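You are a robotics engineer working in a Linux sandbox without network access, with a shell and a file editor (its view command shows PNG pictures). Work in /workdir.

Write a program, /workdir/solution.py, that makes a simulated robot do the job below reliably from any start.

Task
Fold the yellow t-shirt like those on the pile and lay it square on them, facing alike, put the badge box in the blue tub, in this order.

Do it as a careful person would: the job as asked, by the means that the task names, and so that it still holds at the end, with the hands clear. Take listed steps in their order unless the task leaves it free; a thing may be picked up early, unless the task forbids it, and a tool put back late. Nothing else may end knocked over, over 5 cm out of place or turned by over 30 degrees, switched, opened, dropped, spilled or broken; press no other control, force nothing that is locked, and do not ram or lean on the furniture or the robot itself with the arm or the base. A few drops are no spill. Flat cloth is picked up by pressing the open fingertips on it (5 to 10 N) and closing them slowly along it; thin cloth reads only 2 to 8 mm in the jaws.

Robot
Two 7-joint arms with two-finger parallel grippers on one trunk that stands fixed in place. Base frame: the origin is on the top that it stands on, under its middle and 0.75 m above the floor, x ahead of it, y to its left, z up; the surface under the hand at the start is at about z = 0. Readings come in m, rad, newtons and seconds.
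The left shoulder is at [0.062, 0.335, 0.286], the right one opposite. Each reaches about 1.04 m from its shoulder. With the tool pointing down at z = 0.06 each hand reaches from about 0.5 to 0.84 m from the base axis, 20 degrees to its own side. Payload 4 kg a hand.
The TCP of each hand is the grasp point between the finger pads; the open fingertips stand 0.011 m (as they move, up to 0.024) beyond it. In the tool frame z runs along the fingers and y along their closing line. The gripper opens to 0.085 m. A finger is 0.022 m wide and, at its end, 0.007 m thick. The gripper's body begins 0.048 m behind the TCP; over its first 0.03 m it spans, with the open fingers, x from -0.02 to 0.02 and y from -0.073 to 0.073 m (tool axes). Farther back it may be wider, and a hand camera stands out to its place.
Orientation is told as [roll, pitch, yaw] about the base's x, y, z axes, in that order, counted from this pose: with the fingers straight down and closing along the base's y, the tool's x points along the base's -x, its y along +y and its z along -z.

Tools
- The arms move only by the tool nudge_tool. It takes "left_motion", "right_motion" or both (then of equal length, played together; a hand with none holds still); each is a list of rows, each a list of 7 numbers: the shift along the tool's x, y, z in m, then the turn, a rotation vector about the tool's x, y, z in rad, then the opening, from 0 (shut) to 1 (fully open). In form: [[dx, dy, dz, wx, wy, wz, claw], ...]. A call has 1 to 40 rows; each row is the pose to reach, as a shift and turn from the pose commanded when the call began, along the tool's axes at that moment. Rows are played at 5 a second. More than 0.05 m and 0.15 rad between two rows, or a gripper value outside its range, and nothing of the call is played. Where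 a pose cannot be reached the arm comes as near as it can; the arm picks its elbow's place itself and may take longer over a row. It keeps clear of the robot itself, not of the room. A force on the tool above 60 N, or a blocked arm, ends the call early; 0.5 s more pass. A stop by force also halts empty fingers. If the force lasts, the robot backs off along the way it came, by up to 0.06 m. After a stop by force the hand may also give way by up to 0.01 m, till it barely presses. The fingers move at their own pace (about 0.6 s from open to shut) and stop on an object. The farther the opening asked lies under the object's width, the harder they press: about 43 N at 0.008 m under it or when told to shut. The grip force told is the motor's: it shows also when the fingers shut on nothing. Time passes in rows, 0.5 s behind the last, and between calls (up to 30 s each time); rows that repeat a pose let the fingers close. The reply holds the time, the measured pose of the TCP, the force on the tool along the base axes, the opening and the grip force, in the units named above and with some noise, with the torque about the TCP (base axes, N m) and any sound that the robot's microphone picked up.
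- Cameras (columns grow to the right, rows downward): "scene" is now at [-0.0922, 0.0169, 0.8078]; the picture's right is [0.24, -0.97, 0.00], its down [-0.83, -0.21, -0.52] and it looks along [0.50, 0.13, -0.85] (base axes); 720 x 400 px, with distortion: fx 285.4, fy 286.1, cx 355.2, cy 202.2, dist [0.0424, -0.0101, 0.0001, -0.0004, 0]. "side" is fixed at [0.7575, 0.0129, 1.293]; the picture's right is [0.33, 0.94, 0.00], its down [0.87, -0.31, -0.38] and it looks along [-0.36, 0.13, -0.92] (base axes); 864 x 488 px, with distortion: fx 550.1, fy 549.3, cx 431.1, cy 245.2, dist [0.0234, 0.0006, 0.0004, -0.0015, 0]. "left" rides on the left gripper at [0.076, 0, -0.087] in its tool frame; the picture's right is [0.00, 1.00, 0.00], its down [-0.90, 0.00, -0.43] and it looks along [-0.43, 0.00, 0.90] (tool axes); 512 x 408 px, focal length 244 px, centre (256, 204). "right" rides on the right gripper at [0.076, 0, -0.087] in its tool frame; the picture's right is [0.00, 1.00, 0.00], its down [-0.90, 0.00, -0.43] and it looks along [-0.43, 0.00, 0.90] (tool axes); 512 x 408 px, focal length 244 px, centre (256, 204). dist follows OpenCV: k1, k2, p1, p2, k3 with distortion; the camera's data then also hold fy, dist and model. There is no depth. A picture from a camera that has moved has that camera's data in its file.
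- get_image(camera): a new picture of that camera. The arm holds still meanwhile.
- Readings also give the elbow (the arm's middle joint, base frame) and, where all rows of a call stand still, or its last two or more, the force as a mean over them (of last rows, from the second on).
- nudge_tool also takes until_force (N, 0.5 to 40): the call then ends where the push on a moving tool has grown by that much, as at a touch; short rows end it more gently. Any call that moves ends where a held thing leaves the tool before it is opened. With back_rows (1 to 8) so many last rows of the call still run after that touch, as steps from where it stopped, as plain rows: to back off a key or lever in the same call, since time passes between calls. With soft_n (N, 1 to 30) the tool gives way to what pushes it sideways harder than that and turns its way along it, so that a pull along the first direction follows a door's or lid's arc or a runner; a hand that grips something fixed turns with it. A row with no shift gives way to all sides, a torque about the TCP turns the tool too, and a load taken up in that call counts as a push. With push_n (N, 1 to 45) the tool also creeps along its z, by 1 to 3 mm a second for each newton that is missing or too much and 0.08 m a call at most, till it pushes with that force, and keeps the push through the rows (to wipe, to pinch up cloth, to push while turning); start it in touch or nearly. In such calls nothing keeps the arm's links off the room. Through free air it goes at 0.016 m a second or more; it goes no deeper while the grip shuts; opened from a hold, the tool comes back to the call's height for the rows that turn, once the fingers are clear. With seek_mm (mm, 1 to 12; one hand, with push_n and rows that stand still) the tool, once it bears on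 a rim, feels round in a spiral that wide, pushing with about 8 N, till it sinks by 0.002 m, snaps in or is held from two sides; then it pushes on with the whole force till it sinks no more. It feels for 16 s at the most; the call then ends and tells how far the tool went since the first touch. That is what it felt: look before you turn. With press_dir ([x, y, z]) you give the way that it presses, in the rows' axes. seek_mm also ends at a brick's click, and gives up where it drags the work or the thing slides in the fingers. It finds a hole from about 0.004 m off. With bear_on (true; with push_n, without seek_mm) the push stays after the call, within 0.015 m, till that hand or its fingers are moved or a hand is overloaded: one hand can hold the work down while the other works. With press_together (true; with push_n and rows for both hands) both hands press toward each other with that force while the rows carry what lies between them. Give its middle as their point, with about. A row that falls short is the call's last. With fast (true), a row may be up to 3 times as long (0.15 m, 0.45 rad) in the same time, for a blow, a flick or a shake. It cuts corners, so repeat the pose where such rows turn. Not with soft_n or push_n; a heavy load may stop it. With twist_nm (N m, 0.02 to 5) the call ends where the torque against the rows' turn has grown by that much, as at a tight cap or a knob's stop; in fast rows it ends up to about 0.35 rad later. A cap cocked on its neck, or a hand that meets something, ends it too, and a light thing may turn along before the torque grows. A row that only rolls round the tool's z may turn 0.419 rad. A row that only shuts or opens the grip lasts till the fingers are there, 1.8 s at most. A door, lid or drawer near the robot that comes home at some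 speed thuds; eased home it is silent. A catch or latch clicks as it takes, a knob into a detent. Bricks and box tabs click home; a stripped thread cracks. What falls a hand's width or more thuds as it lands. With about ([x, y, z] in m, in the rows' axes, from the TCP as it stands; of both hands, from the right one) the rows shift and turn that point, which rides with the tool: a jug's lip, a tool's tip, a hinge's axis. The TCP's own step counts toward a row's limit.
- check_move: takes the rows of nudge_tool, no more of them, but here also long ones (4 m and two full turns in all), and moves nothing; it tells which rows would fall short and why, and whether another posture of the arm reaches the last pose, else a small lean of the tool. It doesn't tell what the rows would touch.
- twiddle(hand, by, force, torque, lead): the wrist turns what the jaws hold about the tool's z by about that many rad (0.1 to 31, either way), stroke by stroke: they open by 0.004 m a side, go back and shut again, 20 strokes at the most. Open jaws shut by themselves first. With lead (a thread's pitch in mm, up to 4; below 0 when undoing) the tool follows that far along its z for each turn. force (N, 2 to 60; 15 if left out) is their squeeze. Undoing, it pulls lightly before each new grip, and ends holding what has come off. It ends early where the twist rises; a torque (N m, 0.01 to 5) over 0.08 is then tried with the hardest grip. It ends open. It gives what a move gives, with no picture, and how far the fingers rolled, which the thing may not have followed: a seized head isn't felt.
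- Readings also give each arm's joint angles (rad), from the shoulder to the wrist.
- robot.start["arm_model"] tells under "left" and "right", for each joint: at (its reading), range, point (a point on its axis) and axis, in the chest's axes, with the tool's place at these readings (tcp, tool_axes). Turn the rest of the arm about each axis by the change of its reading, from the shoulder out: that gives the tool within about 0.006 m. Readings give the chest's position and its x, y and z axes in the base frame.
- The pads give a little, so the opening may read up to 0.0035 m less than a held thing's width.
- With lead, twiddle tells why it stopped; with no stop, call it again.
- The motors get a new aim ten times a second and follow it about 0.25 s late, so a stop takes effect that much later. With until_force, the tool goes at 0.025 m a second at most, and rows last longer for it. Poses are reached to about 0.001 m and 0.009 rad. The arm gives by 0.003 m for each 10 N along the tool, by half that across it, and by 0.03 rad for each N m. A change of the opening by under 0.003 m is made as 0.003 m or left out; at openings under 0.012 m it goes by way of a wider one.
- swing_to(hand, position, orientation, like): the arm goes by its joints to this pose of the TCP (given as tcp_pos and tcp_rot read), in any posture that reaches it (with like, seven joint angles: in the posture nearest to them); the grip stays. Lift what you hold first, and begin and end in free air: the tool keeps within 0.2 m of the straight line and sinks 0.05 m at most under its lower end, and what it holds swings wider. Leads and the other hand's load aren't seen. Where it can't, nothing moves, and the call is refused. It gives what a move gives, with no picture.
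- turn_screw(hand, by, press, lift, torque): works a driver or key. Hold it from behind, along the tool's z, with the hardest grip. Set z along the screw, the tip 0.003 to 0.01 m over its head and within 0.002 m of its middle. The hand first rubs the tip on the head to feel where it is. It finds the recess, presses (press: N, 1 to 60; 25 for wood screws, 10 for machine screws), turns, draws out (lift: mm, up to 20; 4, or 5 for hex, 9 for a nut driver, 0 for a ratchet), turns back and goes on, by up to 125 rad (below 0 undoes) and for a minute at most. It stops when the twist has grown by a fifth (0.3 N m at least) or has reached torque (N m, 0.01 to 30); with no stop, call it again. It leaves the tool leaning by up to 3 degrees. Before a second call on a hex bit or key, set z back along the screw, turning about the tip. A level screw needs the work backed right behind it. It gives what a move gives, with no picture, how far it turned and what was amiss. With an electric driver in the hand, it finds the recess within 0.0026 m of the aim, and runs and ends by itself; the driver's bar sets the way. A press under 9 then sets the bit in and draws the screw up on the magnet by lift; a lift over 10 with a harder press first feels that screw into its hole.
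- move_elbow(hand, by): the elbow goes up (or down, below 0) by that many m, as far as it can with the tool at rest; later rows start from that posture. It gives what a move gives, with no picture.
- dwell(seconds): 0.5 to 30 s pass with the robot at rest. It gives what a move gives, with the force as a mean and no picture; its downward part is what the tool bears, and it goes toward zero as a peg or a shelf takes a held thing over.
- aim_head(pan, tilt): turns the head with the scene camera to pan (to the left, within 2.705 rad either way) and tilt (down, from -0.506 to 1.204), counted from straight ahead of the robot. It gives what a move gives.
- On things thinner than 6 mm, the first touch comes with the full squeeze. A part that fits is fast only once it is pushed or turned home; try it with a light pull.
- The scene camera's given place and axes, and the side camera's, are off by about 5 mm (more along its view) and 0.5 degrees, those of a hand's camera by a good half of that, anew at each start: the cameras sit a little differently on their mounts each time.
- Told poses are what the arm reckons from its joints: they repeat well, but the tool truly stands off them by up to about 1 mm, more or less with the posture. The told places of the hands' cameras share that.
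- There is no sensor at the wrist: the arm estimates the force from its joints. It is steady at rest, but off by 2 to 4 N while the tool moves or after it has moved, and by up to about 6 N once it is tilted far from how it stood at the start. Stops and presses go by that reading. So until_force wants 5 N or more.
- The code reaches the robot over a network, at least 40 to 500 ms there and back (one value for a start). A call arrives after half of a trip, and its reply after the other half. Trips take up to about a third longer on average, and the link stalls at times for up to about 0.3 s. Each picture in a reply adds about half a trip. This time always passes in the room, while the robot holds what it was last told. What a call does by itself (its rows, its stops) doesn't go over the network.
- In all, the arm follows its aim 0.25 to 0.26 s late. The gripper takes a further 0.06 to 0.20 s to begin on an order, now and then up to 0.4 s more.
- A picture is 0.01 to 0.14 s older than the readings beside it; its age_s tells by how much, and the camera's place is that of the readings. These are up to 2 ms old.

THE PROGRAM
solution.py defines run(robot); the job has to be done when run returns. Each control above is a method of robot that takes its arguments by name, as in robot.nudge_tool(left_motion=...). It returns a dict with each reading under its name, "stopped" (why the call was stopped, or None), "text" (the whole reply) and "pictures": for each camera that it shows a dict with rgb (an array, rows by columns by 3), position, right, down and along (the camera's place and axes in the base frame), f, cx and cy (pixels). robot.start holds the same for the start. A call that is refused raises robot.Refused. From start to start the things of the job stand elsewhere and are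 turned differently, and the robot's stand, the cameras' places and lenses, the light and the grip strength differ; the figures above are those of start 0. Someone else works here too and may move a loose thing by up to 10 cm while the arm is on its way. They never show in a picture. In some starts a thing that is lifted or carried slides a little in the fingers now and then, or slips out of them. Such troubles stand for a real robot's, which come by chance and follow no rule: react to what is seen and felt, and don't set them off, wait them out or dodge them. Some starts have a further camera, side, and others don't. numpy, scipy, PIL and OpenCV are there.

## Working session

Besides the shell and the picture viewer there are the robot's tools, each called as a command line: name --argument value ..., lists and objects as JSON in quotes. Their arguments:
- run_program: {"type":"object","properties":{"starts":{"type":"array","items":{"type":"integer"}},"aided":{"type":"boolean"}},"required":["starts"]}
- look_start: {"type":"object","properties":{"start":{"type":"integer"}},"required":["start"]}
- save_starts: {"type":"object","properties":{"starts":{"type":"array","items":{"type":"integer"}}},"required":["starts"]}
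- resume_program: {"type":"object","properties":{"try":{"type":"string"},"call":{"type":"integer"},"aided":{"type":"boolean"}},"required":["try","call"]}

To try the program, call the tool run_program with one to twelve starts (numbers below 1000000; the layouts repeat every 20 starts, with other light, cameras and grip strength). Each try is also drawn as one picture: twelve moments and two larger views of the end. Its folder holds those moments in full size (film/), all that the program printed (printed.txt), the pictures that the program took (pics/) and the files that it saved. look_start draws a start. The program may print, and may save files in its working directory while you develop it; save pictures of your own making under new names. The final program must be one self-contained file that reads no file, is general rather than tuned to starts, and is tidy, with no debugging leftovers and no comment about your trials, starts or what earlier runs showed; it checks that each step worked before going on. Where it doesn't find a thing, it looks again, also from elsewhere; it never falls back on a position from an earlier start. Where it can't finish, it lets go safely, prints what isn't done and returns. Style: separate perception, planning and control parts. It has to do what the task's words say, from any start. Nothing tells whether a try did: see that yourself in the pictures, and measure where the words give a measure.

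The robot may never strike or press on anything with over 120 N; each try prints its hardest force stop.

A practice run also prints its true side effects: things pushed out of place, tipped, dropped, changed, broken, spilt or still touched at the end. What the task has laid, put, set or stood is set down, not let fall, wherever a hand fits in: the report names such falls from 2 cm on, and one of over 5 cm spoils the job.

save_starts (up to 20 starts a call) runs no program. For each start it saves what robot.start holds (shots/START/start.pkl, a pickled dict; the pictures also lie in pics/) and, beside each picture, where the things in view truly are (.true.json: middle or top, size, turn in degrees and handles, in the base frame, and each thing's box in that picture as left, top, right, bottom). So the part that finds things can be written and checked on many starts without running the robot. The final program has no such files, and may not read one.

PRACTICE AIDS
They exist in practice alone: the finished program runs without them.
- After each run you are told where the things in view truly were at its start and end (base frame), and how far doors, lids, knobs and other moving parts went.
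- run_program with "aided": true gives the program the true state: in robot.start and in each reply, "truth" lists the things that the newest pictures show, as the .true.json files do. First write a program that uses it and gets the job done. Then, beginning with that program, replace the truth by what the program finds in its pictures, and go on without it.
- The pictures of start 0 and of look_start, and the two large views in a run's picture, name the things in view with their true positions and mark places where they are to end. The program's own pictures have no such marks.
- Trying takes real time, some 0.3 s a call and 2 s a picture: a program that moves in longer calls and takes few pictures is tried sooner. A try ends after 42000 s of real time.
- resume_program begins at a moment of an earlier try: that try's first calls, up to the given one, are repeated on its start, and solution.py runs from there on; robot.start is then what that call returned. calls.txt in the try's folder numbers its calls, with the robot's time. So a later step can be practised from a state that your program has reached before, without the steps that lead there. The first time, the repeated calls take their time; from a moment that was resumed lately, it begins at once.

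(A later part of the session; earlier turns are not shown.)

run_program --starts '[20,21,22,23,24,25,26,27,28,31,38,39]' --aided true

```text
start 20: the program ran to its end; ended at 498 s after 257 calls; force stops 0; side effects: none; picture: runs/017_start20/film.png
truly, at the start (base frame, m): yellow t-shirt middle [0.398, -0.129, 0.05], its own corners (two of the hem, then the upper outer ends) [[0.357, -0.226, 0.006], [0.374, -0.195, 0.006], [0.438, -0.226, 0.035], [0.425, -0.224, 0.008]], the middle of its top edge [0.42, -0.07, 0.083], 13% lying open; badge box middle [0.669, 0.55, 0.019], turned 81.0 degrees; fair tub top [0.657, 0.706, 0.004], turned 88.0 degrees; shirt basket middle [0.404, -0.125, 0.03], turned 90.0 degrees; helper tray middle [0.669, 0.55, 0.005], turned 77.0 degrees; folded yellow t-shirt middle [0.376, 0.734, 0.035], turned 93.0 degrees; folded yellow t-shirt middle [0.372, 0.728, 0.015], turned 90.0 degrees; shirt board middle [0.378, 0.732, 0.003], turned 91.0 degrees
truly, at the end (base frame, m): yellow t-shirt middle [0.394, 0.739, 0.057], its own corners (two of the hem, then the upper outer ends) [[0.273, 0.673, 0.047], [0.253, 0.779, 0.047], [0.334, 0.723, 0.046], [0.334, 0.765, 0.064]], the middle of its top edge [0.201, 0.739, 0.047], 31% lying open; badge box middle [0.669, 0.55, 0.019], turned 81.0 degrees; fair tub top [0.657, 0.706, 0.004], turned 88.0 degrees; shirt basket middle [0.404, -0.116, 0.03], turned 90.0 degrees; folded yellow t-shirt middle [0.373, 0.737, 0.035], turned 92.0 degrees; folded yellow t-shirt middle [0.368, 0.732, 0.015], turned 89.0 degrees; shirt board middle [0.375, 0.725, 0.003], turned 90.0 degrees
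Trying again: the shirt does not lie square.

start 21: the program ran to its end; ended at 462 s after 226 calls; force stops 0; side effects: shirt basket was pushed out of place; fair tee is still touched; picture: runs/017_start21/film.png
truly, at the start (base frame, m): yellow t-shirt middle [0.404, -0.097, 0.05], its own corners (two of the hem, then the upper outer ends) [[0.369, -0.196, 0.006], [0.384, -0.164, 0.006], [0.45, -0.191, 0.035], [0.436, -0.19, 0.008]], the middle of its top edge [0.423, -0.036, 0.083], 12% lying open; badge box middle [0.652, 0.503, 0.019], turned 80.0 degrees; fair tub top [0.647, 0.7, 0.004], turned 90.0 degrees; shirt basket middle [0.41, -0.093, 0.03], turned 94.0 degrees; helper tray middle [0.652, 0.503, 0.005], turned 76.0 degrees; folded yellow t-shirt middle [0.376, 0.732, 0.035], turned 91.0 degrees
truly, at the end (base frame, m): yellow t-shirt middle [0.599, -0.086, 0.536], its own corners (two of the hem, then the upper outer ends) [[0.582, -0.105, 1.001], [0.586, -0.133, 0.585], [0.621, -0.058, 0.211], [0.566, -0.045, 0.423]], the middle of its top edge [0.561, -0.078, 0.278], 6% lying open; badge box middle [0.652, 0.503, 0.019], turned 80.0 degrees; fair tub top [0.647, 0.7, 0.004], turned 90.0 degrees; shirt basket middle [0.407, -0.364, 0.03], turned 91.0 degrees
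Trying again: the shirt does not lie square.
Trying again: the end of the hanging shirt cannot be gripped.

start 22: the program ran to its end; ended at 468 s after 249 calls; force stops 0; side effects: shirt basket was pushed out of place; fair tee is still touched; picture: runs/017_start22/film.png
truly, at the start (base frame, m): yellow t-shirt middle [0.404, -0.115, 0.05], its own corners (two of the hem, then the upper outer ends) [[0.373, -0.215, 0.006], [0.387, -0.183, 0.006], [0.453, -0.207, 0.035], [0.44, -0.207, 0.008]], the middle of its top edge [0.421, -0.054, 0.083], 12% lying open; badge box middle [0.677, 0.514, 0.019], turned -174.0 degrees; fair tub top [0.647, 0.695, 0.004], turned 93.0 degrees; shirt basket middle [0.41, -0.111, 0.03], turned 96.0 degrees
truly, at the end (base frame, m): yellow t-shirt middle [0.591, -0.087, 0.572], its own corners (two of the hem, then the upper outer ends) [[0.576, -0.075, 0.374], [0.672, -0.076, 0.186], [0.554, -0.103, 0.35], [0.659, -0.095, 0.899]], the middle of its top edge [0.554, -0.021, 0.713], 9% lying open; badge box middle [0.677, 0.514, 0.019], turned -174.0 degrees; fair tub top [0.647, 0.695, 0.004], turned 93.0 degrees
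Trying again: an arm did not get to its place.
Trying again: the shirt does not lie spread out with its print up.

start 23: the program ran to its end; ended at 310 s after 178 calls; force stops 0; side effects: none; picture: runs/017_start23/film.png
truly, at the start (base frame, m): yellow t-shirt middle [0.399, -0.1, 0.05], its own corners (two of the hem, then the upper outer ends) [[0.365, -0.2, 0.006], [0.38, -0.168, 0.006], [0.446, -0.194, 0.035], [0.432, -0.193, 0.008]], the middle of its top edge [0.416, -0.04, 0.083], 12% lying open; badge box middle [0.626, 0.463, 0.019], turned 165.0 degrees; fair tub top [0.667, 0.68, 0.004], turned 92.0 degrees; folded yellow t-shirt middle [0.376, 0.732, 0.035], turned 91.0 degrees; folded yellow t-shirt middle [0.37, 0.728, 0.015], turned 89.0 degrees; helper tray middle [0.626, 0.463, 0.005], turned 161.0 degrees; shirt basket middle [0.404, -0.096, 0.03], turned 94.0 degrees; shirt board middle [0.377, 0.73, 0.003], turned 90.0 degrees; blue tub middle [0.667, 0.68, 0.018], turned 92.0 degrees; yellow plug middle [0.147, 0.425, 0.012], turned -91.0 degrees; yellow lead middle [0.147, 0.635, 0.007]; blue plug middle [0.113, 0.455, 0.011], turned -178.0 degrees
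truly, at the end (base frame, m): yellow t-shirt middle [0.402, 0.731, 0.059], its own corners (two of the hem, then the upper outer ends) [[0.275, 0.664, 0.053], [0.281, 0.767, 0.047], [0.336, 0.705, 0.049], [0.352, 0.739, 0.07]], the middle of its top edge [0.216, 0.734, 0.047], 29% lying open; badge box middle [0.668, 0.676, 0.019], turned -88.0 degrees; fair tub top [0.667, 0.68, 0.004], turned 92.0 degrees; shirt basket middle [0.404, -0.094, 0.03], turned 90.0 degrees; helper tray middle [0.63, 0.467, 0.005], turned 168.0 degrees
The badge box is in the tub, and the shirt is on the pile.

start 24: the program ran to its end; ended at 409 s after 219 calls; force stops 0; side effects: shirt basket was pushed out of place; fair tee is still touched; picture: runs/017_start24/film.png
truly, at the start (base frame, m): yellow t-shirt middle [0.409, -0.108, 0.05], its own corners (two of the hem, then the upper outer ends) [[0.365, -0.204, 0.006], [0.383, -0.174, 0.006], [0.446, -0.206, 0.035], [0.432, -0.205, 0.008]], the middle of its top edge [0.433, -0.05, 0.083], 13% lying open; badge box middle [0.661, 0.517, 0.019], turned 67.0 degrees; fair tub top [0.647, 0.7, 0.004], turned 90.0 degrees; shirt basket middle [0.415, -0.105, 0.03], turned 88.0 degrees; folded yellow t-shirt middle [0.377, 0.726, 0.035], turned 92.0 degrees; folded yellow t-shirt middle [0.371, 0.721, 0.015], turned 89.0 degrees; shirt board middle [0.378, 0.724, 0.003], turned 91.0 degrees
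truly, at the end (base frame, m): yellow t-shirt middle [0.618, -0.086, 0.597], its own corners (two of the hem, then the upper outer ends) [[0.683, -0.095, 0.585], [0.542, -0.015, 0.587], [0.606, -0.058, 0.361], [0.659, -0.154, 0.409]], the middle of its top edge [0.625, -0.108, 0.416], 9% lying open; badge box middle [0.661, 0.517, 0.019], turned 67.0 degrees; fair tub top [0.647, 0.7, 0.004], turned 90.0 degrees
Trying again: the shirt does not lie spread out with its print up.

start 25: the program ran to its end; ended at 453 s after 223 calls; force stops 0; side effects: shirt basket was pushed out of place; fair tee is still touched; picture: runs/017_start25/film.png
truly, at the start (base frame, m): yellow t-shirt middle [0.386, -0.144, 0.05], its own corners (two of the hem, then the upper outer ends) [[0.344, -0.241, 0.006], [0.362, -0.21, 0.006], [0.426, -0.241, 0.035], [0.412, -0.239, 0.008]], the middle of its top edge [0.408, -0.085, 0.083], 13% lying open; badge box middle [0.651, 0.481, 0.019], turned -113.0 degrees; fair tub top [0.659, 0.703, 0.004], turned 97.0 degrees; shirt basket middle [0.392, -0.14, 0.03], turned 90.0 degrees; helper tray middle [0.651, 0.481, 0.005], turned -117.0 degrees
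truly, at the end (base frame, m): yellow t-shirt middle [0.591, 0.095, 0.533], its own corners (two of the hem, then the upper outer ends) [[0.561, 0.16, 0.589], [0.554, 0.119, 0.984], [0.558, 0.178, 0.409], [0.66, 0.086, 0.213]], the middle of its top edge [0.611, 0.084, 0.275], 9% lying open; badge box middle [0.651, 0.481, 0.019], turned -113.0 degrees; fair tub top [0.659, 0.703, 0.004], turned 97.0 degrees; shirt basket middle [0.392, -0.364, 0.03], turned 90.0 degrees
Trying again: the end of the hanging shirt is not to be seen.
Trying again: the shirt does not lie square.

start 26: the program ran to its end; ended at 342 s after 174 calls; force stops 0; side effects: none; picture: runs/017_start26/film.png
truly, at the start (base frame, m): yellow t-shirt middle [0.4, -0.109, 0.05], its own corners (two of the hem, then the upper outer ends) [[0.364, -0.209, 0.006], [0.38, -0.177, 0.006], [0.445, -0.204, 0.035], [0.432, -0.203, 0.008]], the middle of its top edge [0.418, -0.049, 0.083], 12% lying open; badge box middle [0.592, 0.452, 0.019], turned -47.0 degrees; fair tub top [0.647, 0.7, 0.004], turned 90.0 degrees; helper tray middle [0.592, 0.452, 0.005], turned -51.0 degrees; shirt basket middle [0.405, -0.105, 0.03], turned 94.0 degrees; folded yellow t-shirt middle [0.376, 0.732, 0.035], turned 91.0 degrees; folded yellow t-shirt middle [0.37, 0.728, 0.015], turned 89.0 degrees; shirt board middle [0.377, 0.73, 0.003], turned 90.0 degrees; blue tub middle [0.647, 0.7, 0.018], turned 90.0 degrees; yellow plug middle [0.147, 0.425, 0.012], turned -91.0 degrees
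truly, at the end (base frame, m): yellow t-shirt middle [0.403, 0.748, 0.057], its own corners (two of the hem, then the upper outer ends) [[0.272, 0.666, 0.047], [0.293, 0.765, 0.047], [0.336, 0.749, 0.046], [0.353, 0.768, 0.07]], the middle of its top edge [0.212, 0.743, 0.047], 31% lying open; badge box middle [0.653, 0.695, 0.019], turned 90.0 degrees; fair tub top [0.647, 0.7, 0.004], turned 90.0 degrees; helper tray middle [0.599, 0.458, 0.005], turned -41.0 degrees; shirt basket middle [0.403, -0.101, 0.03], turned 90.0 degrees
The badge box is in the tub, and the shirt is on the pile.

start 27: the program ran to its end; ended at 448 s after 246 calls; force stops 0; side effects: helper tray was pushed out of place; shirt basket was pushed out of place; picture: runs/017_start27/film.png
truly, at the start (base frame, m): yellow t-shirt middle [0.404, -0.125, 0.05], its own corners (two of the hem, then the upper outer ends) [[0.358, -0.22, 0.006], [0.377, -0.19, 0.006], [0.439, -0.223, 0.035], [0.426, -0.221, 0.008]], the middle of its top edge [0.429, -0.067, 0.083], 12% lying open; badge box middle [0.653, 0.451, 0.019], turned 50.0 degrees; fair tub top [0.66, 0.702, 0.004], turned 94.0 degrees; shirt basket middle [0.41, -0.121, 0.03], turned 87.0 degrees; helper tray middle [0.653, 0.451, 0.005], turned 46.0 degrees
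truly, at the end (base frame, m): yellow t-shirt middle [0.359, 0.158, 0.005], its own corners (two of the hem, then the upper outer ends) [[0.238, 0.547, 0.01], [0.455, 0.24, 0.005], [0.218, -0.236, 0.009], [0.637, 0.333, 0.006]], the middle of its top edge [0.534, -0.028, 0.002], 67% lying open; badge box middle [0.665, 0.544, 0.019], turned 53.0 degrees; fair tub top [0.66, 0.702, 0.004], turned 94.0 degrees; yellow plug middle [0.147, 0.425, 0.012], turned -91.0 degrees; yellow lead middle [0.147, 0.635, 0.007]; blue plug middle [0.113, 0.455, 0.011], turned -178.0 degrees; grey plug middle [0.079, 0.435, 0.011], turned -178.0 degrees; blue lead middle [0.113, 0.665, 0.007]; grey lead middle [0.079, 0.645, 0.007]; green plug middle [0.045, 0.47, 0.011], turned -21.0 degrees; lead tray middle [0.062, 0.655, 0.005], turned 90.0 degrees; green lead middle [0.045, 0.68, 0.007]; folded yellow t-shirt middle [0.376, 0.732, 0.035], turned 91.0 degrees; white lead middle [0.011, 0.63, 0.007]; white plug middle [0.011, 0.42, 0.012], turned -78.0 degrees; shirt basket middle [0.415, -0.365, 0.03], turned 92.0 degrees

start 28: the program ran to its end; ended at 319 s after 156 calls; force stops 0; side effects: none; picture: runs/017_start28/film.png
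truly, at the start (base frame, m): yellow t-shirt middle [0.391, -0.126, 0.05], its own corners (two of the hem, then the upper outer ends) [[0.354, -0.225, 0.006], [0.37, -0.194, 0.006], [0.435, -0.221, 0.035], [0.422, -0.221, 0.008]], the middle of its top edge [0.411, -0.066, 0.083], 12% lying open; badge box middle [0.653, 0.507, 0.019], turned -117.0 degrees; fair tub top [0.662, 0.683, 0.004], turned 94.0 degrees; yellow lead middle [0.147, 0.635, 0.007]; shirt basket middle [0.397, -0.123, 0.03], turned 93.0 degrees; blue lead middle [0.113, 0.665, 0.007]; folded yellow t-shirt middle [0.376, 0.732, 0.035], turned 91.0 degrees; grey lead middle [0.079, 0.645, 0.007]; lead tray middle [0.062, 0.655, 0.005], turned 90.0 degrees; green lead middle [0.045, 0.68, 0.007]; folded yellow t-shirt middle [0.37, 0.728, 0.015], turned 89.0 degrees; blue plug middle [0.113, 0.455, 0.011], turned -178.0 degrees; shirt board middle [0.377, 0.73, 0.003], turned 90.0 degrees; white lead middle [0.011, 0.63, 0.007]; yellow plug middle [0.147, 0.845, 0.011], turned -2.0 degrees; yellow plug middle [0.147, 0.425, 0.012], turned -91.0 degrees
truly, at the end (base frame, m): yellow t-shirt middle [0.396, 0.74, 0.058], its own corners (two of the hem, then the upper outer ends) [[0.28, 0.676, 0.047], [0.249, 0.785, 0.047], [0.342, 0.7, 0.046], [0.339, 0.771, 0.054]], the middle of its top edge [0.231, 0.748, 0.047], 29% lying open; badge box middle [0.665, 0.68, 0.019], turned -88.0 degrees; fair tub top [0.662, 0.683, 0.004], turned 94.0 degrees; shirt basket middle [0.396, -0.123, 0.03], turned 90.0 degrees
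The badge box is in the tub, and the shirt is on the pile.

start 31: the program ran to its end; ended at 422 s after 208 calls; force stops 0; side effects: shirt basket was pushed out of place; fair tee is still touched; picture: runs/017_start31/film.png
truly, at the start (base frame, m): yellow t-shirt middle [0.4, -0.131, 0.05], its own corners (two of the hem, then the upper outer ends) [[0.352, -0.224, 0.006], [0.371, -0.195, 0.006], [0.433, -0.23, 0.035], [0.419, -0.228, 0.008]], the middle of its top edge [0.427, -0.073, 0.083], 12% lying open; badge box middle [0.659, 0.511, 0.019], turned -158.0 degrees; fair tub top [0.671, 0.699, 0.004], turned 90.0 degrees; shirt basket middle [0.407, -0.128, 0.03], turned 86.0 degrees
truly, at the end (base frame, m): yellow t-shirt middle [0.695, 0.197, 0.48], its own corners (two of the hem, then the upper outer ends) [[0.717, -0.221, 0.535], [0.708, 0.008, 0.29], [0.698, 0.526, 0.554], [0.736, 0.15, 0.251]], the middle of its top edge [0.714, 0.465, 0.466], 16% lying open; badge box middle [0.659, 0.511, 0.019], turned -158.0 degrees; fair tub top [0.671, 0.699, 0.004], turned 90.0 degrees

start 38: the program ran to its end; ended at 426 s after 243 calls; force stops 0; side effects: shirt basket was pushed out of place; fair tee is still touched; picture: runs/017_start38/film.png
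truly, at the start (base frame, m): yellow t-shirt middle [0.397, -0.118, 0.05], its own corners (two of the hem, then the upper outer ends) [[0.361, -0.217, 0.006], [0.377, -0.185, 0.006], [0.442, -0.213, 0.035], [0.428, -0.212, 0.008]], the middle of its top edge [0.417, -0.058, 0.083], 12% lying open; badge box middle [0.686, 0.524, 0.019], turned -171.0 degrees; fair tub top [0.667, 0.683, 0.004], turned 90.0 degrees; shirt basket middle [0.403, -0.114, 0.03], turned 93.0 degrees; helper tray middle [0.686, 0.524, 0.005], turned -175.0 degrees
truly, at the end (base frame, m): yellow t-shirt middle [0.604, 0.07, 0.551], its own corners (two of the hem, then the upper outer ends) [[0.613, 0.167, 0.627], [0.564, 0.101, 0.983], [0.52, 0.109, 0.411], [0.719, 0.104, 0.248]], the middle of its top edge [0.609, -0.067, 0.313], 11% lying open; badge box middle [0.686, 0.524, 0.019], turned -171.0 degrees; fair tub top [0.667, 0.683, 0.004], turned 90.0 degrees

start 39: the program ran to its end; ended at 477 s after 259 calls; force stops 0; side effects: shirt board was pushed out of place; shirt basket was pushed out of place; helper tray was pushed out of place; picture: runs/017_start39/film.png
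truly, at the start (base frame, m): yellow t-shirt middle [0.406, -0.122, 0.05], its own corners (two of the hem, then the upper outer ends) [[0.36, -0.217, 0.006], [0.379, -0.187, 0.006], [0.441, -0.221, 0.035], [0.428, -0.219, 0.008]], the middle of its top edge [0.431, -0.064, 0.083], 12% lying open; badge box middle [0.602, 0.466, 0.019], turned 105.0 degrees; fair tub top [0.658, 0.69, 0.004], turned 85.0 degrees; shirt basket middle [0.412, -0.119, 0.03], turned 87.0 degrees; folded yellow t-shirt middle [0.376, 0.732, 0.035], turned 91.0 degrees; helper tray middle [0.602, 0.466, 0.005], turned 101.0 degrees; folded yellow t-shirt middle [0.37, 0.728, 0.015], turned 89.0 degrees; shirt board middle [0.377, 0.73, 0.003], turned 90.0 degrees; yellow plug middle [0.147, 0.425, 0.012], turned -91.0 degrees; blue plug middle [0.113, 0.455, 0.011], turned -178.0 degrees; yellow lead middle [0.147, 0.635, 0.007]
truly, at the end (base frame, m): yellow t-shirt middle [0.398, 0.408, 0.059], its own corners (two of the hem, then the upper outer ends) [[0.277, 0.295, 0.047], [0.279, 0.45, 0.057], [0.338, 0.408, 0.048], [0.34, 0.422, 0.063]], the middle of its top edge [0.213, 0.411, 0.047], 30% lying open; badge box middle [0.655, 0.538, 0.019], turned 106.0 degrees; fair tub top [0.658, 0.69, 0.004], turned 85.0 degrees; folded yellow t-shirt middle [0.376, 0.403, 0.035], turned 92.0 degrees; shirt basket middle [0.413, -0.366, 0.03], turned 91.0 degrees; folded yellow t-shirt middle [0.37, 0.396, 0.015], turned 89.0 degrees; shirt board middle [0.378, 0.391, 0.003], turned 90.0 degrees; yellow plug middle [0.147, 0.425, 0.012], turned -91.0 degrees
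```

```bash
cd /workdir; cp -r runs/017_* keep/; for d in keep/017_*; do echo "=== $d"; grep -E "PRINT|SQUARE|HALVED|next_step|find_neck|find_print|find_hem|TROUBLE|Traceback|Error|STOP|^END" $d/log.txt | cut -c1-330; done
```

```text
=== keep/017_start20
   [17] nudge_tool 14 {'until_force': 6} t=33.5 dt=2.4 real=2 00:37 STOP stopped in row 9 (left hand): the force on the tool changed by as much as was asked; the commanded pose now lies on the row's line, as far along as th
> [27] t=50.6 next_step
  find_print 9.0000 None area 0.036
  find_neck 9.0000 None area 0.036
> [56] t=102.6 next_step
  find_print 9.0000 None area 0.191
  find_neck 9.0000 P([ 0.474 -0.092] 47) area 0.191
< [71] t=133.8 find_hem P([0.025 0.075] -92)
> [83] t=157.3 next_step
  find_print 9.0000 P([ 0.494 -0.137] 0) area 0.161
  find_print 9.0000 P([ 0.48  -0.143] -1) area 0.166
  HALVED True [-0.012 -0.007] angle -0.5 cover 1.0 neckline 0.005
  find_print 9.0000 P([0.199 0.389] -86) area 0.102
  SQUARE [115] offset [-0.005  0.006] angle 2.9 edges [[-0.005, -0.001, 0.005], [0.007, 0.021, 0.025], [-0.007, 0.003, 0.005]] strays [0.006 0.025 0.006 0.006] rise [0.026 0.036 0.054] False {'corners': [[0.539, 0.541, 0.051], [0.226, 0.555, 0.053], [0.242, 0.25, 0.059], [0.557, 0.262, 0.071]], 'neck': [0.213, 0.398, 0.047], 'to
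PRINT Trying again: the shirt does not lie square.
> [181] t=330.7 next_step
  find_print 9.0000 None area 0.222
  find_neck 9.0000 P([ 0.515 -0.095] 49) area 0.222
< [196] t=361.7 find_hem P([0.023 0.071] -90)
> [208] t=391.1 next_step
  find_print 9.0000 P([ 0.5  -0.14] -0) area 0.162
  find_print 9.0000 P([ 0.486 -0.147] -0) area 0.166
  HALVED True [-0.009 -0.003] angle -0.4 cover 1.0 neckline 0.008
  find_print 9.0000 P([0.194 0.388] -86) area 0.102
  SQUARE [242] offset [-0.002  0.   ] angle 2.6 edges [[-0.0, 0.004, 0.006], [-0.0, 0.012, 0.016], [0.002, 0.004, 0.006]] strays [0.008 0.016 0.008 0.006] rise [0.026 0.034 0.042] True {'corners': [[0.561, 0.527, 0.079], [0.221, 0.544, 0.064], [0.237, 0.252, 0.056], [0.57, 0.273, 0.067]], 'neck': [0.205, 0.406, 0.047], 'top_z': 
STOPPED Sat Jan  2 02:16:25 2027
END 497.8 Sat Jan  2 02:16:25 2027
=== keep/017_start21
   [17] nudge_tool 15 {'until_force': 6} t=34.1 dt=2.9 real=3 00:37 STOP stopped in row 10 (left hand): the force on the tool changed by as much as was asked; the commanded pose now lies on the row's line, as far along as t
> [27] t=51.5 next_step
  find_print 9.0000 None area 0.037
  find_neck 9.0000 None area 0.037
> [54] t=105.5 next_step
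  find_print 9.0000 None area 0.193
  find_neck 9.0000 P([ 0.428 -0.104] 45) area 0.193
< [69] t=137.4 find_hem P([0.009 0.199] -105)
> [81] t=167.1 next_step
  find_print 9.0000 P([ 0.485 -0.138] -1) area 0.169
  find_print 9.0000 P([ 0.489 -0.137] -1) area 0.168
  HALVED True [-0.009 -0.   ] angle -0.7 cover 1.0 neckline 0.009
  find_print 9.0000 P([0.191 0.408] -85) area 0.099
  SQUARE [117] offset [-0.012 -0.006] angle 3.6 edges [[-0.003, 0.003, 0.009], [0.007, 0.015, 0.017], [-0.003, 0.001, 0.005]] strays [0.011 0.017 0.009 0.006] rise [0.021 0.029 0.041] False {'corners': [[0.53, 0.56, 0.077], [0.208, 0.559, 0.062], [0.239, 0.257, 0.057], [0.565, 0.285, 0.074]], 'neck': [0.206, 0.411, 0.047], 'top_
PRINT Trying again: the shirt does not lie square.
< [164] t=332.5 take_tip TROUBLE the end of the hanging shirt cannot be gripped
< [164] t=332.5 take_corners TROUBLE the end of the hanging shirt cannot be gripped
< [164] t=332.5 lay_doubled TROUBLE the end of the hanging shirt cannot be gripped
< [164] t=332.5 check_on_pile TROUBLE the end of the hanging shirt cannot be gripped
PRINT Trying again: the end of the hanging shirt cannot be gripped.
> [170] t=344.8 next_step
  find_print 9.0000 None area 0.037
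  find_neck 9.0000 None area 0.037
> [197] t=397.9 next_step
  find_print 9.0000 P([0.537 0.422] 137) area 0.252
  find_print 9.0000 P([0.539 0.418] 137) area 0.232
  HALVED False [0.1   0.016] angle 137.1 cover 1.0 neckline 0.009
STOPPED Sat Jan  2 02:16:35 2027
END 461.6 Sat Jan  2 02:16:35 2027
=== keep/017_start22
   [17] nudge_tool 14 {'until_force': 6} t=35.1 dt=2.6 real=3 00:37 STOP stopped in row 10 (left hand): the force on the tool changed by as much as was asked; the commanded pose now lies on the row's line, as far along as t
> [27] t=52.6 next_step
  find_print 9.0000 None area 0.036
  find_neck 9.0000 None area 0.036
   [42] nudge_tool 19 {'fast': True} t=82.3 dt=3.0 real=70 00:45 STOP stopped in row 12 (left hand): the held thing left the tool; the commanded pose is now the measured one
< [42] t=82.3 hand_over TROUBLE an arm did not get to its place
< [42] t=82.3 take_corners TROUBLE an arm did not get to its place
< [42] t=82.3 lay_doubled TROUBLE an arm did not get to its place
PRINT Trying again: an arm did not get to its place.
> [48] t=95.3 next_step
  find_print 9.0000 None area 0.039
  find_neck 9.0000 None area 0.039
> [77] t=147.6 next_step
  find_print 9.0000 None area 0.197
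  find_neck 9.0000 P([ 0.429 -0.132] 43) area 0.197
< [92] t=177.3 find_hem None
< [92] t=177.3 fold_in_half TROUBLE the shirt does not lie spread out with its print up
PRINT Trying again: the shirt does not lie spread out with its print up.
> [95] t=179.5 next_step
  find_print 9.0000 P([0.027 0.067] -94) area 0.214
  find_print 9.0000 P([0.03  0.078] -95) area 0.141
  HALVED False [0.1 0.1] angle -94.8 cover 0.737 neckline 0.136
> [124] t=241.8 next_step
  find_print 9.0000 None area 0.187
  find_neck 9.0000 None area 0.187
> [156] t=301.2 next_step
  find_print 9.0000 P([ 0.566 -0.037] 55) area 0.228
  find_print 9.0000 P([ 0.566 -0.038] 53) area 0.217
  HALVED False [-0.02  0.1 ] angle 53.5 cover 0.998 neckline 0.009
> [193] t=363.9 next_step
  find_print 9.0000 None area 0.208
  find_neck 9.0000 None area 0.208
> [223] t=420.9 next_step
  find_print 9.0000 None area 0.200
  find_neck 9.0000 None area 0.200
STOPPED Sat Jan  2 02:16:53 2027
END 467.5 Sat Jan  2 02:16:53 2027
=== keep/017_start23
   [17] nudge_tool 14 {'until_force': 6} t=29.2 dt=2.6 real=3 00:37 STOP stopped in row 10 (left hand): the force on the tool changed by as much as was asked; the commanded pose now lies on the row's line, as far along as t
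> [39] t=62.4 next_step
  find_print 9.0000 None area 0.037
  find_neck 9.0000 None area 0.037
   [55] nudge_tool 6 {'fast': True} t=88.7 dt=3.2 real=60 00:45 STOP stopped in row 6 (left hand): the held thing left the tool; the commanded pose is now the measured one
> [70] t=115.4 next_step
  find_print 9.0000 None area 0.206
  find_neck 9.0000 P([ 0.494 -0.056] 52) area 0.206
< [85] t=145.0 find_hem P([0.029 0.063] -91)
> [97] t=172.7 next_step
  find_print 9.0000 P([ 0.479 -0.152] -2) area 0.173
  find_print 9.0000 P([ 0.479 -0.154] -2) area 0.173
  HALVED True [0.003 0.009] angle -1.5 cover 1.0 neckline 0.008
  find_print 9.0000 P([0.198 0.39 ] -85) area 0.096
  SQUARE [129] offset [-0.003 -0.002] angle 3.3 edges [[-0.003, 0.002, 0.006], [-0.005, 0.006, 0.008], [-0.021, 0.009, 0.011]] strays [0.01  0.008 0.017 0.006] rise [0.026 0.036 0.05 ] True {'corners': [[0.532, 0.53, 0.063], [0.219, 0.525, 0.067], [0.25, 0.25, 0.056], [0.575, 0.269, 0.071]], 'neck': [0.217, 0.405, 0.047], 'top_z
   [170] nudge_tool 13 {'until_force': 6} t=301.3 dt=3.4 real=4 01:20 STOP stopped in row 13 (left hand): the force on the tool changed by as much as was asked; the commanded pose now lies on the row's line, as far along as t
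PRINT The badge box is in the tub, and the shirt is on the pile.
END 309.4 Sat Jan  2 01:20:45 2027
=== keep/017_start24
   [17] nudge_tool 14 {'until_force': 6} t=35.6 dt=2.7 real=3 00:37 STOP stopped in row 10 (left hand): the force on the tool changed by as much as was asked; the commanded pose now lies on the row's line, as far along as t
> [27] t=52.3 next_step
  find_print 9.0000 None area 0.037
  find_neck 9.0000 None area 0.037
> [56] t=104.2 next_step
  find_print 9.0000 None area 0.192
  find_neck 9.0000 None area 0.192
> [108] t=198.9 next_step
  find_print 9.0000 None area 0.182
  find_neck 9.0000 None area 0.182
> [156] t=284.5 next_step
  find_print 9.0000 None area 0.143
  find_neck 9.0000 None area 0.143
> [184] t=342.4 next_step
  find_print 9.0000 None area 0.187
  find_neck 9.0000 P([0.448 0.402] 143) area 0.187
< [199] t=376.5 find_hem None
< [199] t=376.5 fold_in_half TROUBLE the shirt does not lie spread out with its print up
PRINT Trying again: the shirt does not lie spread out with its print up.
> [202] t=379.3 next_step
  find_print 9.0000 None area 0.212
  find_neck 9.0000 None area 0.212
STOPPED Sat Jan  2 02:19:50 2027
END 408.6 Sat Jan  2 02:19:50 2027
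=== keep/017_start25
   [17] nudge_tool 15 {'until_force': 6} t=37.3 dt=2.7 real=3 00:37 STOP stopped in row 10 (left hand): the force on the tool changed by as much as was asked; the commanded pose now lies on the row's line, as far along as t
> [27] t=54.7 next_step
  find_print 9.0000 None area 0.037
  find_neck 9.0000 None area 0.037
< [72] t=116.3 find_tip TROUBLE the end of the hanging shirt is not to be seen
< [72] t=116.3 take_tip TROUBLE the end of the hanging shirt is not to be seen
< [72] t=116.3 take_corners TROUBLE the end of the hanging shirt is not to be seen
< [72] t=116.3 lay_doubled TROUBLE the end of the hanging shirt is not to be seen
PRINT Trying again: the end of the hanging shirt is not to be seen.
> [78] t=140.7 next_step
  find_print 9.0000 None area 0.038
  find_neck 9.0000 None area 0.038
> [139] t=252.2 next_step
  find_print 9.0000 None area 0.198
  find_neck 9.0000 P([ 0.482 -0.075] 49) area 0.198
< [154] t=287.3 find_hem P([0.03  0.082] -92)
> [166] t=313.7 next_step
  find_print 9.0000 P([ 0.49  -0.152] 0) area 0.174
  find_print 9.0000 P([ 0.483 -0.148] -1) area 0.173
  HALVED True [0.002 0.004] angle -0.5 cover 1.0 neckline 0.01
  find_print 9.0000 P([0.191 0.414] -91) area 0.103
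  SQUARE [200] offset [-0.005  0.001] angle -1.9 edges [[-0.004, -0.0, 0.004], [-0.006, 0.01, 0.012], [0.001, 0.008, 0.014]] strays [0.006 0.012 0.024 0.006] rise [0.027 0.035 0.047] False {'corners': [[0.575, 0.527, 0.082], [0.222, 0.551, 0.062], [0.237, 0.258, 0.058], [0.565, 0.266, 0.071]], 'neck': [0.213, 0.416, 0.047], 'top
PRINT Trying again: the shirt does not lie square.
STOPPED Sat Jan  2 02:16:27 2027
END 453.3 Sat Jan  2 02:16:27 2027
=== keep/017_start26
   [17] nudge_tool 14 {'until_force': 6} t=32.7 dt=2.5 real=3 00:37 STOP stopped in row 9 (left hand): the force on the tool changed by as much as was asked; the commanded pose now lies on the row's line, as far along as th
> [39] t=72.5 next_step
  find_print 9.0000 None area 0.036
  find_neck 9.0000 None area 0.036
> [66] t=129.9 next_step
  find_print 9.0000 None area 0.212
  find_neck 9.0000 P([ 0.505 -0.07 ] 51) area 0.212
< [81] t=163.6 find_hem P([0.033 0.072] -90)
> [93] t=192.7 next_step
  find_print 9.0000 P([ 0.49  -0.152] -1) area 0.171
  find_print 9.0000 P([ 0.483 -0.152] -1) area 0.170
  HALVED True [-0.     0.002] angle -0.9 cover 1.0 neckline 0.008
  find_print 9.0000 P([0.193 0.408] -87) area 0.101
  SQUARE [125] offset [-0.009 -0.003] angle 1.8 edges [[-0.003, -0.0, 0.002], [0.01, 0.018, 0.02], [0.004, 0.006, 0.008]] strays [0.006 0.02  0.012 0.006] rise [0.025 0.033 0.047] True {'corners': [[0.548, 0.546, 0.071], [0.214, 0.542, 0.063], [0.245, 0.254, 0.056], [0.574, 0.277, 0.057]], 'neck': [0.213, 0.407, 0.047], 'top_z':
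   [166] nudge_tool 13 {'until_force': 6} t=332.3 dt=3.5 real=5 01:20 STOP stopped in row 13 (left hand): the force on the tool changed by as much as was asked; the commanded pose now lies on the row's line, as far along as t
PRINT The badge box is in the tub, and the shirt is on the pile.
END 341.6 Sat Jan  2 01:20:34 2027
=== keep/017_start27
   [17] nudge_tool 14 {'until_force': 6} t=29.6 dt=2.5 real=3 00:37 STOP stopped in row 9 (left hand): the force on the tool changed by as much as was asked; the commanded pose now lies on the row's line, as far along as th
> [39] t=66.5 next_step
  find_print 9.0000 None area 0.037
  find_neck 9.0000 None area 0.037
> [80] t=146.3 next_step
  find_print 9.0000 None area 0.115
  find_neck 9.0000 None area 0.115
> [113] t=203.8 next_step
  find_print 9.0000 None area 0.175
  find_neck 9.0000 None area 0.175
> [157] t=286.9 next_step
  find_print 9.0000 None area 0.180
  find_neck 9.0000 None area 0.180
> [201] t=368.9 next_step
  find_print 9.0000 None area 0.184
  find_neck 9.0000 None area 0.184
STOPPED Sat Jan  2 02:16:35 2027
END 447.9 Sat Jan  2 02:16:35 2027
=== keep/017_start28
   [17] nudge_tool 14 {'until_force': 6} t=33.0 dt=2.6 real=3 00:37 STOP stopped in row 10 (left hand): the force on the tool changed by as much as was asked; the commanded pose now lies on the row's line, as far along as t
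> [27] t=50.7 next_step
  find_print 9.0000 None area 0.036
  find_neck 9.0000 None area 0.036
> [56] t=109.8 next_step
  find_print 9.0000 None area 0.194
  find_neck 9.0000 P([ 0.424 -0.113] 45) area 0.194
< [71] t=143.9 find_hem P([0.01  0.259] -109)
> [83] t=168.1 next_step
  find_print 9.0000 P([ 0.473 -0.146] -2) area 0.173
  find_print 9.0000 P([ 0.473 -0.141] -2) area 0.171
  HALVED True [-0.007  0.007] angle -1.9 cover 1.0 neckline 0.006
  find_print 9.0000 P([0.197 0.405] -84) area 0.091
  SQUARE [119] offset [-0.011 -0.004] angle 3.9 edges [[-0.002, 0.002, 0.004], [0.004, 0.008, 0.01], [-0.009, -0.001, 0.001]] strays [0.008 0.016 0.006 0.006] rise [0.023 0.031 0.041] True {'corners': [[0.531, 0.56, 0.077], [0.239, 0.563, 0.047], [0.248, 0.263, 0.046], [0.569, 0.291, 0.073]], 'neck': [0.23, 0.425, 0.047], 'top_z
   [148] nudge_tool 13 {'until_force': 6} t=309.5 dt=3.3 real=4 01:25 STOP stopped in row 13 (left hand): the force on the tool changed by as much as was asked; the commanded pose now lies on the row's line, as far along as t
PRINT The badge box is in the tub, and the shirt is on the pile.
END 318.1 Sat Jan  2 01:25:15 2027
=== keep/017_start31
   [17] nudge_tool 14 {'until_force': 6} t=33.9 dt=2.6 real=2 00:37 STOP stopped in row 9 (left hand): the force on the tool changed by as much as was asked; the commanded pose now lies on the row's line, as far along as th
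> [27] t=51.7 next_step
  find_print 9.0000 None area 0.038
  find_neck 9.0000 None area 0.038
> [54] t=105.3 next_step
  find_print 9.0000 None area 0.189
  find_neck 9.0000 None area 0.189
> [84] t=164.9 next_step
  find_print 9.0000 None area 0.117
  find_neck 9.0000 None area 0.117
> [151] t=303.9 next_step
  find_print 9.0000 None area 0.226
  find_neck 9.0000 None area 0.226
> [179] t=364.7 next_step
  find_print 9.0000 None area 0.163
  find_neck 9.0000 None area 0.163
STOPPED Sat Jan  2 02:18:11 2027
END 421.8 Sat Jan  2 02:18:11 2027
=== keep/017_start38
   [17] nudge_tool 14 {'until_force': 6} t=31.8 dt=2.4 real=3 00:37 STOP stopped in row 9 (left hand): the force on the tool changed by as much as was asked; the commanded pose now lies on the row's line, as far along as th
> [27] t=47.9 next_step
  find_print 9.0000 None area 0.037
  find_neck 9.0000 None area 0.037
> [80] t=135.0 next_step
  find_print 9.0000 None area 0.203
  find_neck 9.0000 P([ 0.456 -0.118] 42) area 0.203
< [95] t=165.3 find_hem P([0.041 0.045] -85)
> [107] t=194.0 next_step
  find_print 9.0000 P([ 0.482 -0.121] 3) area 0.161
  find_print 9.0000 P([ 0.463 -0.13 ] 0) area 0.167
  HALVED False [-0.016 -0.016] angle 0.0 cover 1.0 neckline 0.021
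> [164] t=284.6 next_step
  find_print 9.0000 P([ 0.25  -0.143] 0) area 0.168
  find_print 9.0000 None area 0.130
  find_neck 9.0000 None area 0.168
> [208] t=362.3 next_step
  find_print 9.0000 P([ 0.458 -0.112] 40) area 0.196
  find_print 9.0000 P([ 0.454 -0.118] 42) area 0.174
  HALVED False [-0.083  0.1  ] angle 41.5 cover 0.96 neckline 0.037
STOPPED Sat Jan  2 02:17:19 2027
END 425.6 Sat Jan  2 02:17:19 2027
=== keep/017_start39
   [17] nudge_tool 14 {'until_force': 6} t=32.6 dt=2.7 real=3 00:37 STOP stopped in row 10 (left hand): the force on the tool changed by as much as was asked; the commanded pose now lies on the row's line, as far along as t
> [39] t=68.0 next_step
  find_print 9.0000 None area 0.036
  find_neck 9.0000 None area 0.036
> [84] t=142.8 next_step
  find_print 9.0000 P([ 0.547 -0.056] 52) area 0.222
  find_print 9.0000 P([ 0.556 -0.053] 53) area 0.200
  HALVED False [-0.03  0.1 ] angle 53.0 cover 0.998 neckline 0.018
> [135] t=224.0 next_step
  find_print 9.0000 None area 0.195
  find_neck 9.0000 None area 0.195
> [169] t=279.3 next_step
  find_print 9.0000 P([0.559 0.343] 126) area 0.206
  find_print 9.0000 P([0.56  0.337] 126) area 0.198
  HALVED False [ 0.1   -0.041] angle 125.9 cover 0.995 neckline 0.013
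> [204] t=347.3 next_step
  find_print 9.0000 None area 0.235
  find_neck 9.0000 P([0.539 0.393] 133) area 0.235
< [219] t=379.6 find_hem P([0.002 0.055] -94)
> [229] t=408.1 next_step
  find_print 9.0000 P([ 0.472 -0.151] 0) area 0.169
  find_print 9.0000 P([ 0.477 -0.156] -0) area 0.171
  HALVED True [0.001 0.002] angle -0.1 cover 1.0 neckline 0.007
STOPPED Sat Jan  2 02:16:23 2027
END 477.0 Sat Jan  2 02:16:23 2027
```

```bash
cd /workdir/dev; cat an13.py an14.py; python3 an13.py 017 2>&1 | head -120
```

```text
"""shake-out table"""
import sys; sys.path.insert(0,'/workdir/dev')
from real import *
for run in sys.argv[1:]:
  for d in sorted(glob.glob(f'/workdir/runs/{run}_start*'),key=lambda d:int(d.split('start')[1])):
    lane=int(d.split('start')[1])
    try: T=Try(run,lane)
    except Exception as e: print(d,e); continue
    L=T.log
    for i,l in enumerate(L):
        if not re.search(r'< .*take_corners None',l): continue
        n=int(re.search(r'\[(\d+)\]',l)[1])
        j=max(k for k in range(i) if re.search(r'< .*pick_up',L[k])); pick=L[j].split()[-2:]
        nh=sum('< ' in x and 'hand_over' in x for x in L[j:i])
        nt=[m for m in T.marks(r'< .*take_tip None') if m<n][-1]
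        k=max(c['n'] for c in T.calls if c['n']<nt and c['name']=='get_image' and c['kw']['camera'] in HANDS)
        taker=[c for c in T.calls if c['n']==k][0]['kw']['camera']; holder=OTHER[taker]
        t=T.truth(k); P=np.array(t['own_corners']+[t['neck']]); H=T.tip(nt,holder); G=T.tip(nt,taker)
        a=np.linalg.norm(P[:4]-H,axis=1).argmin(); b=np.linalg.norm(P[:4]-G,axis=1).argmin()
        rest=[q for q in range(5) if q not in(a,b)]
        def w(p):
            s=(p[2]-H[2])/(P[b][2]-H[2]); o=(p-(H+s*(P[b]-H)))[:2]*(1,SIDE[holder]); return f'{heading(o):5.0f}/{norm(o):.2f}'
        out=[x.strip() for x in L[i:i+60] if re.match(r'\s+find_(neck|print)',x)][:2]
        res='PRINT' if out and 'P(' in out[0] else 'NECK '+out[1].split()[1] if len(out)>1 and 'P(' in out[1] else 'bad '
        off=(P[b]-H)[:2]*(1,SIDE[holder])
        print(run,f'{lane:2d} {n:3d}',f'{pick[0][7:]:11s}{pick[1]:5s}',nh,f'holder {holder[0]}{a} {norm(P[a]-H):.2f} taker {b} {norm(P[b]-G):.2f} len {norm(H-G):.3f} w',T.state(nt)[holder+'_width'],T.state(nt)[taker+'_width'],f'tip {heading(off):5.0f}/{norm(off):.2f}',' '.join(f'{"0123N"[q]}:{w(P[q])}' for q in rest),res,out[-1].split()[-1] if out else '')
"""an14.py RUN:lane:n ... doubled states with true corners (n = take_corners mark)"""
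import sys; sys.path.insert(0,'/workdir/dev')
from real import *
ims=[];labs=[]
def mosaic(views):
    P=at_height(grid(*TABLE,CELL),.004); col=np.zeros(P.shape,np.float32); co=np.full(P.shape[:2],np.inf)
    for v in views:
        d=np.linalg.norm(P-v.position,axis=-1)*(1 if v.on_hand else 10); b=v.sees(P)&(d<co); col[b]=v.sample(P)[b]; co[b]=d[b]
    return np.ascontiguousarray(np.uint8(np.clip(col*1.3,0,255))[...,::-1])
for spec in sys.argv[1:]:
    run,lane,n=spec.split(':'); T=Try(run,int(lane))
    ns=T.marks(r'< .*take_corners None') if n=='*' else [int(n)]
    for n in ns:
        ks=[k for k,(c,f) in T.files.items() if k>n and c=='right']
        if not ks: continue
        k=min(ks)+1; t=T.truth(k)
        im=mosaic([T.view(k,c) for c in('left','right','scene')])[::-1,::-1][20:330,130:620].copy()
        for i,p in enumerate(t['own_corners']+[t['neck']]):
            a,b=(np.array(p[:2])-TABLE[0])/CELL; cv2.putText(im,'0123N'[i],(int(679-b-130)-5,int(369-a-20)+5),0,.6,(255,0,0),2)
        ims.append(im); labs.append(f'{run}:{lane}:{n}')
mont.montage(ims,4,470,labels=labs)
017 20  53            right 1 holder l1 0.02 taker 3 0.09 len 0.725 w 0.0024 0.0036 tip   -66/0.07 0:   73/0.10 2:  141/0.06 N:  137/0.11 NECK 9.0000 0.191
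017 20 178 _by_collar right 3 holder l1 0.03 taker 3 0.11 len 0.722 w 0.0032 0.0024 tip   -30/0.08 0:   47/0.05 2:  169/0.14 N:  168/0.12 NECK 9.0000 0.222
017 21  51            right 1 holder l1 0.03 taker 3 0.07 len 0.732 w 0.0024 0.0035 tip   -82/0.04 0:  -43/0.08 2:  156/0.08 N:   69/0.15 NECK 9.0000 0.193
017 21 194            right 1 holder l3 0.04 taker 1 0.08 len 0.743 w 0.0024 0.0024 tip   101/0.08 0:  -89/0.11 2:  -43/0.08 N:   78/0.07 PRINT 0.232
017 22  74            right 1 holder l1 0.06 taker 3 0.11 len 0.735 w 0.0025 0.0039 tip   -95/0.08 0:  -43/0.06 2:  115/0.14 N:  109/0.10 NECK 9.0000 0.197
017 22 121 _by_collar right 1 holder l1 0.04 taker 3 0.04 len 0.735 w 0.0028 0.002 tip    60/0.06 0: -135/0.11 2: -142/0.03 N:  -87/0.09 bad  0.187
017 22 153            right 1 holder l0 0.03 taker 2 0.05 len 0.756 w 0.0025 0.0025 tip    -8/0.05 1:  175/0.10 3:  153/0.15 N: -175/0.11 PRINT 0.217
017 22 190 _by_collar right 1 holder l1 0.03 taker 3 0.03 len 0.715 w 0.0025 0.0031 tip    52/0.04 0:  -28/0.06 2: -164/0.03 N: -157/0.08 bad  0.208
017 22 220            left  1 holder r2 0.27 taker 0 0.04 len 0.738 w 0.002 0.0025 tip   112/0.04 1:  -51/0.08 3:  168/0.09 N:  135/0.06 bad  0.200
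017 23  67            right 1 holder l1 0.03 taker 3 0.13 len 0.722 w 0.0024 0.0024 tip  -115/0.04 0:   46/0.10 2:  103/0.12 N:  113/0.04 NECK 9.0000 0.206
017 24  53            right 1 holder l1 0.02 taker 3 0.06 len 0.734 w 0.0024 0.002 tip    63/0.07 0:  -86/0.10 2:  157/0.10 N: -157/0.06 bad  0.192
017 24 105            left  3 holder r3 0.04 taker 1 0.08 len 0.709 w 0.0065 0.0036 tip  -167/0.07 0: -120/0.04 2:  -28/0.10 N:  -59/0.05 bad  0.182
017 24 153            right 3 holder l3 0.30 taker 1 0.03 len 0.724 w 0.0015 0.0027 tip    13/0.06 0: -147/0.06 2: -161/0.11 N:  173/0.04 bad  0.143
017 24 181            right 1 holder l2 0.03 taker 0 0.04 len 0.720 w 0.0027 0.0032 tip    50/0.08 1: -130/0.13 3: -122/0.10 N: -143/0.10 NECK 9.0000 0.187
017 25 136            right 3 holder l1 0.04 taker 3 0.09 len 0.739 w 0.0025 0.0043 tip   -84/0.07 0:  -64/0.04 2:  133/0.07 N:  107/0.18 NECK 9.0000 0.198
017 26  63            right 1 holder l1 0.03 taker 3 0.07 len 0.738 w 0.0025 0.0025 tip   -58/0.04 0:   25/0.05 2:   96/0.12 N:  174/0.08 NECK 9.0000 0.212
017 27  77            right 3 holder l0 0.05 taker 2 0.06 len 0.713 w 0.0027 0.0085 tip    -6/0.06 1:  154/0.08 3:  144/0.08 N:  171/0.10 bad  0.115
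017 27 110            right 1 holder l0 0.03 taker 2 0.03 len 0.730 w 0.0032 0.004 tip   118/0.04 1:  -27/0.10 3: -105/0.08 N:  -30/0.10 bad  0.175
017 27 154            left  3 holder r3 0.07 taker 1 0.04 len 0.767 w 0.006 0.0025 tip    37/0.09 0: -163/0.10 2: -121/0.07 N:   90/0.06 bad  0.180
017 27 198            right 3 holder l0 0.05 taker 2 0.08 len 0.697 w 0.0025 0.0053 tip    -6/0.08 1:   37/0.02 3:  176/0.18 N: -161/0.12 bad  0.184
017 27 244            left  3 holder r2 0.03 taker 0 0.05 len 0.740 w 0.0025 0.0027 tip    77/0.08 1:  157/0.09 3:  -87/0.08 N:  -18/0.11 bad  
017 28  53            right 1 holder l1 0.03 taker 3 0.04 len 0.738 w 0.0028 0.0036 tip     6/0.02 0: -148/0.08 2:  165/0.10 N:   75/0.10 NECK 9.0000 0.194
017 31  51            right 1 holder l1 0.03 taker 3 0.06 len 0.732 w 0.0023 0.0023 tip    63/0.08 0:  -68/0.10 2: -172/0.10 N: -150/0.06 bad  0.189
017 31  81            left  1 holder r2 0.16 taker 0 0.07 len 0.725 w 0.0023 0.0037 tip  -140/0.04 1: -152/0.04 3:   56/0.11 N:  132/0.02 bad  0.117
017 31 148            right 5 holder l1 0.03 taker 3 0.04 len 0.708 w 0.0028 0.0028 tip   151/0.06 0: -135/0.06 2:  -16/0.10 N:  -32/0.11 bad  0.226
017 31 176            right 1 holder l0 0.03 taker 2 0.03 len 0.718 w 0.0028 0.0071 tip   120/0.02 1:  -84/0.08 3: -152/0.05 N:   91/0.08 bad  0.163
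017 31 208            right 1 holder l2 0.02 taker 0 0.03 len 0.710 w 0.008 0.0039 tip   114/0.08 1:  -68/0.11 3:  -73/0.07 N: -124/0.05 bad  
017 38  77            right 3 holder l1 0.03 taker 3 0.04 len 0.744 w 0.0028 0.0028 tip   111/0.06 0: -121/0.09 2:    7/0.03 N:  -48/0.07 NECK 9.0000 0.203
017 38 161 _by_collar right 3 holder l1 0.09 taker 3 0.10 len 0.686 w 0.0025 0.0017 tip    83/0.12 0: -104/0.09 2: -137/0.13 N: -106/0.16 PRINT 0.130
017 38 205            left  3 holder r2 0.05 taker 0 0.04 len 0.727 w 0.0048 0.0028 tip    68/0.01 1:   97/0.07 3:   10/0.06 N:  -10/0.09 PRINT 0.174
017 39  81            right 3 holder l0 0.06 taker 2 0.05 len 0.737 w 0.003 0.0022 tip    -5/0.04 1:  147/0.10 3:  156/0.11 N:   69/0.05 PRINT 0.200
017 39 132 _by_collar right 3 holder l1 0.05 taker 3 0.08 len 0.703 w 0.0033 0.0019 tip   -26/0.07 0:  136/0.06 2:  137/0.07 N:  123/0.13 bad  0.195
017 39 166            left  1 holder r1 0.04 taker 3 0.04 len 0.739 w 0.0033 0.0019 tip    50/0.04 0: -162/0.08 2: -158/0.07 N: -158/0.09 PRINT 0.198
017 39 201 _by_collar left  1 holder r0 0.04 taker 2 0.04 len 0.715 w 0.0033 0.003 tip   151/0.09 1:  -45/0.05 3:  -58/0.08 N:   -4/0.10 NECK 9.0000 0.235
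```

```bash
cd /workdir; for l in 20 23 27 31; do echo == $l; grep -E "^   \[" keep/017_start$l/log.txt | grep -oE " t=[0-9.]+ .* [0-9]{2}:[0-9]{2}" | awk 'NR%14==0{printf "%s %s | ", $1,$NF}'; echo; done
```

```text
== 20
t=28.7 00:37 | t=54.5 00:38 | t=74.5 00:43 | t=102.6 00:52 | t=133.8 00:59 | t=159.6 01:04 | t=193.0 01:09 | t=218.3 01:15 | t=246.4 01:22 | t=277.6 01:29 | t=301.0 01:35 | t=309.8 01:37 | t=333.0 01:43 | t=361.7 01:51 | t=400.2 02:00 | t=427.1 02:01 | t=461.3 02:13 | t=485.6 02:16 | 
== 23
t=24.5 00:37 | t=42.1 00:37 | t=66.1 00:39 | t=93.2 00:47 | t=115.4 00:54 | t=145.0 01:01 | t=174.7 01:07 | t=206.7 01:12 | t=230.7 01:18 | t=253.2 01:19 | t=277.4 01:20 | t=294.9 01:20 | 
== 27
t=25.0 00:37 | t=44.6 00:37 | t=69.7 00:39 | t=96.5 00:49 | t=125.7 00:55 | t=148.5 01:02 | t=178.5 01:07 | t=203.8 01:13 | t=229.2 01:17 | t=256.9 01:24 | t=280.8 01:30 | t=309.2 01:36 | t=326.8 01:40 | t=350.7 01:48 | t=385.1 01:56 | t=407.8 02:04 | t=433.6 02:12 | 
== 31
t=28.8 00:37 | t=55.2 00:38 | t=83.9 00:46 | t=108.0 00:52 | t=136.4 00:59 | t=164.9 01:05 | t=197.0 01:09 | t=222.3 01:16 | t=250.0 01:25 | t=283.1 01:33 | t=306.6 01:38 | t=339.8 01:47 | t=367.2 01:58 | t=394.0 02:07 | 
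```

```bash
cd /workdir/dev; python3 an14.py '017:22:*' '017:24:*' '017:27:*' '017:31:*' ; cp ../sim/v.png ../sim/v1.png;  python3 an14.py '017:20:*' '017:21:*' '017:23:*' '017:25:*' '017:26:*' '017:28:*' '017:38:*' '017:39:*'
```

```text
(no output)
```

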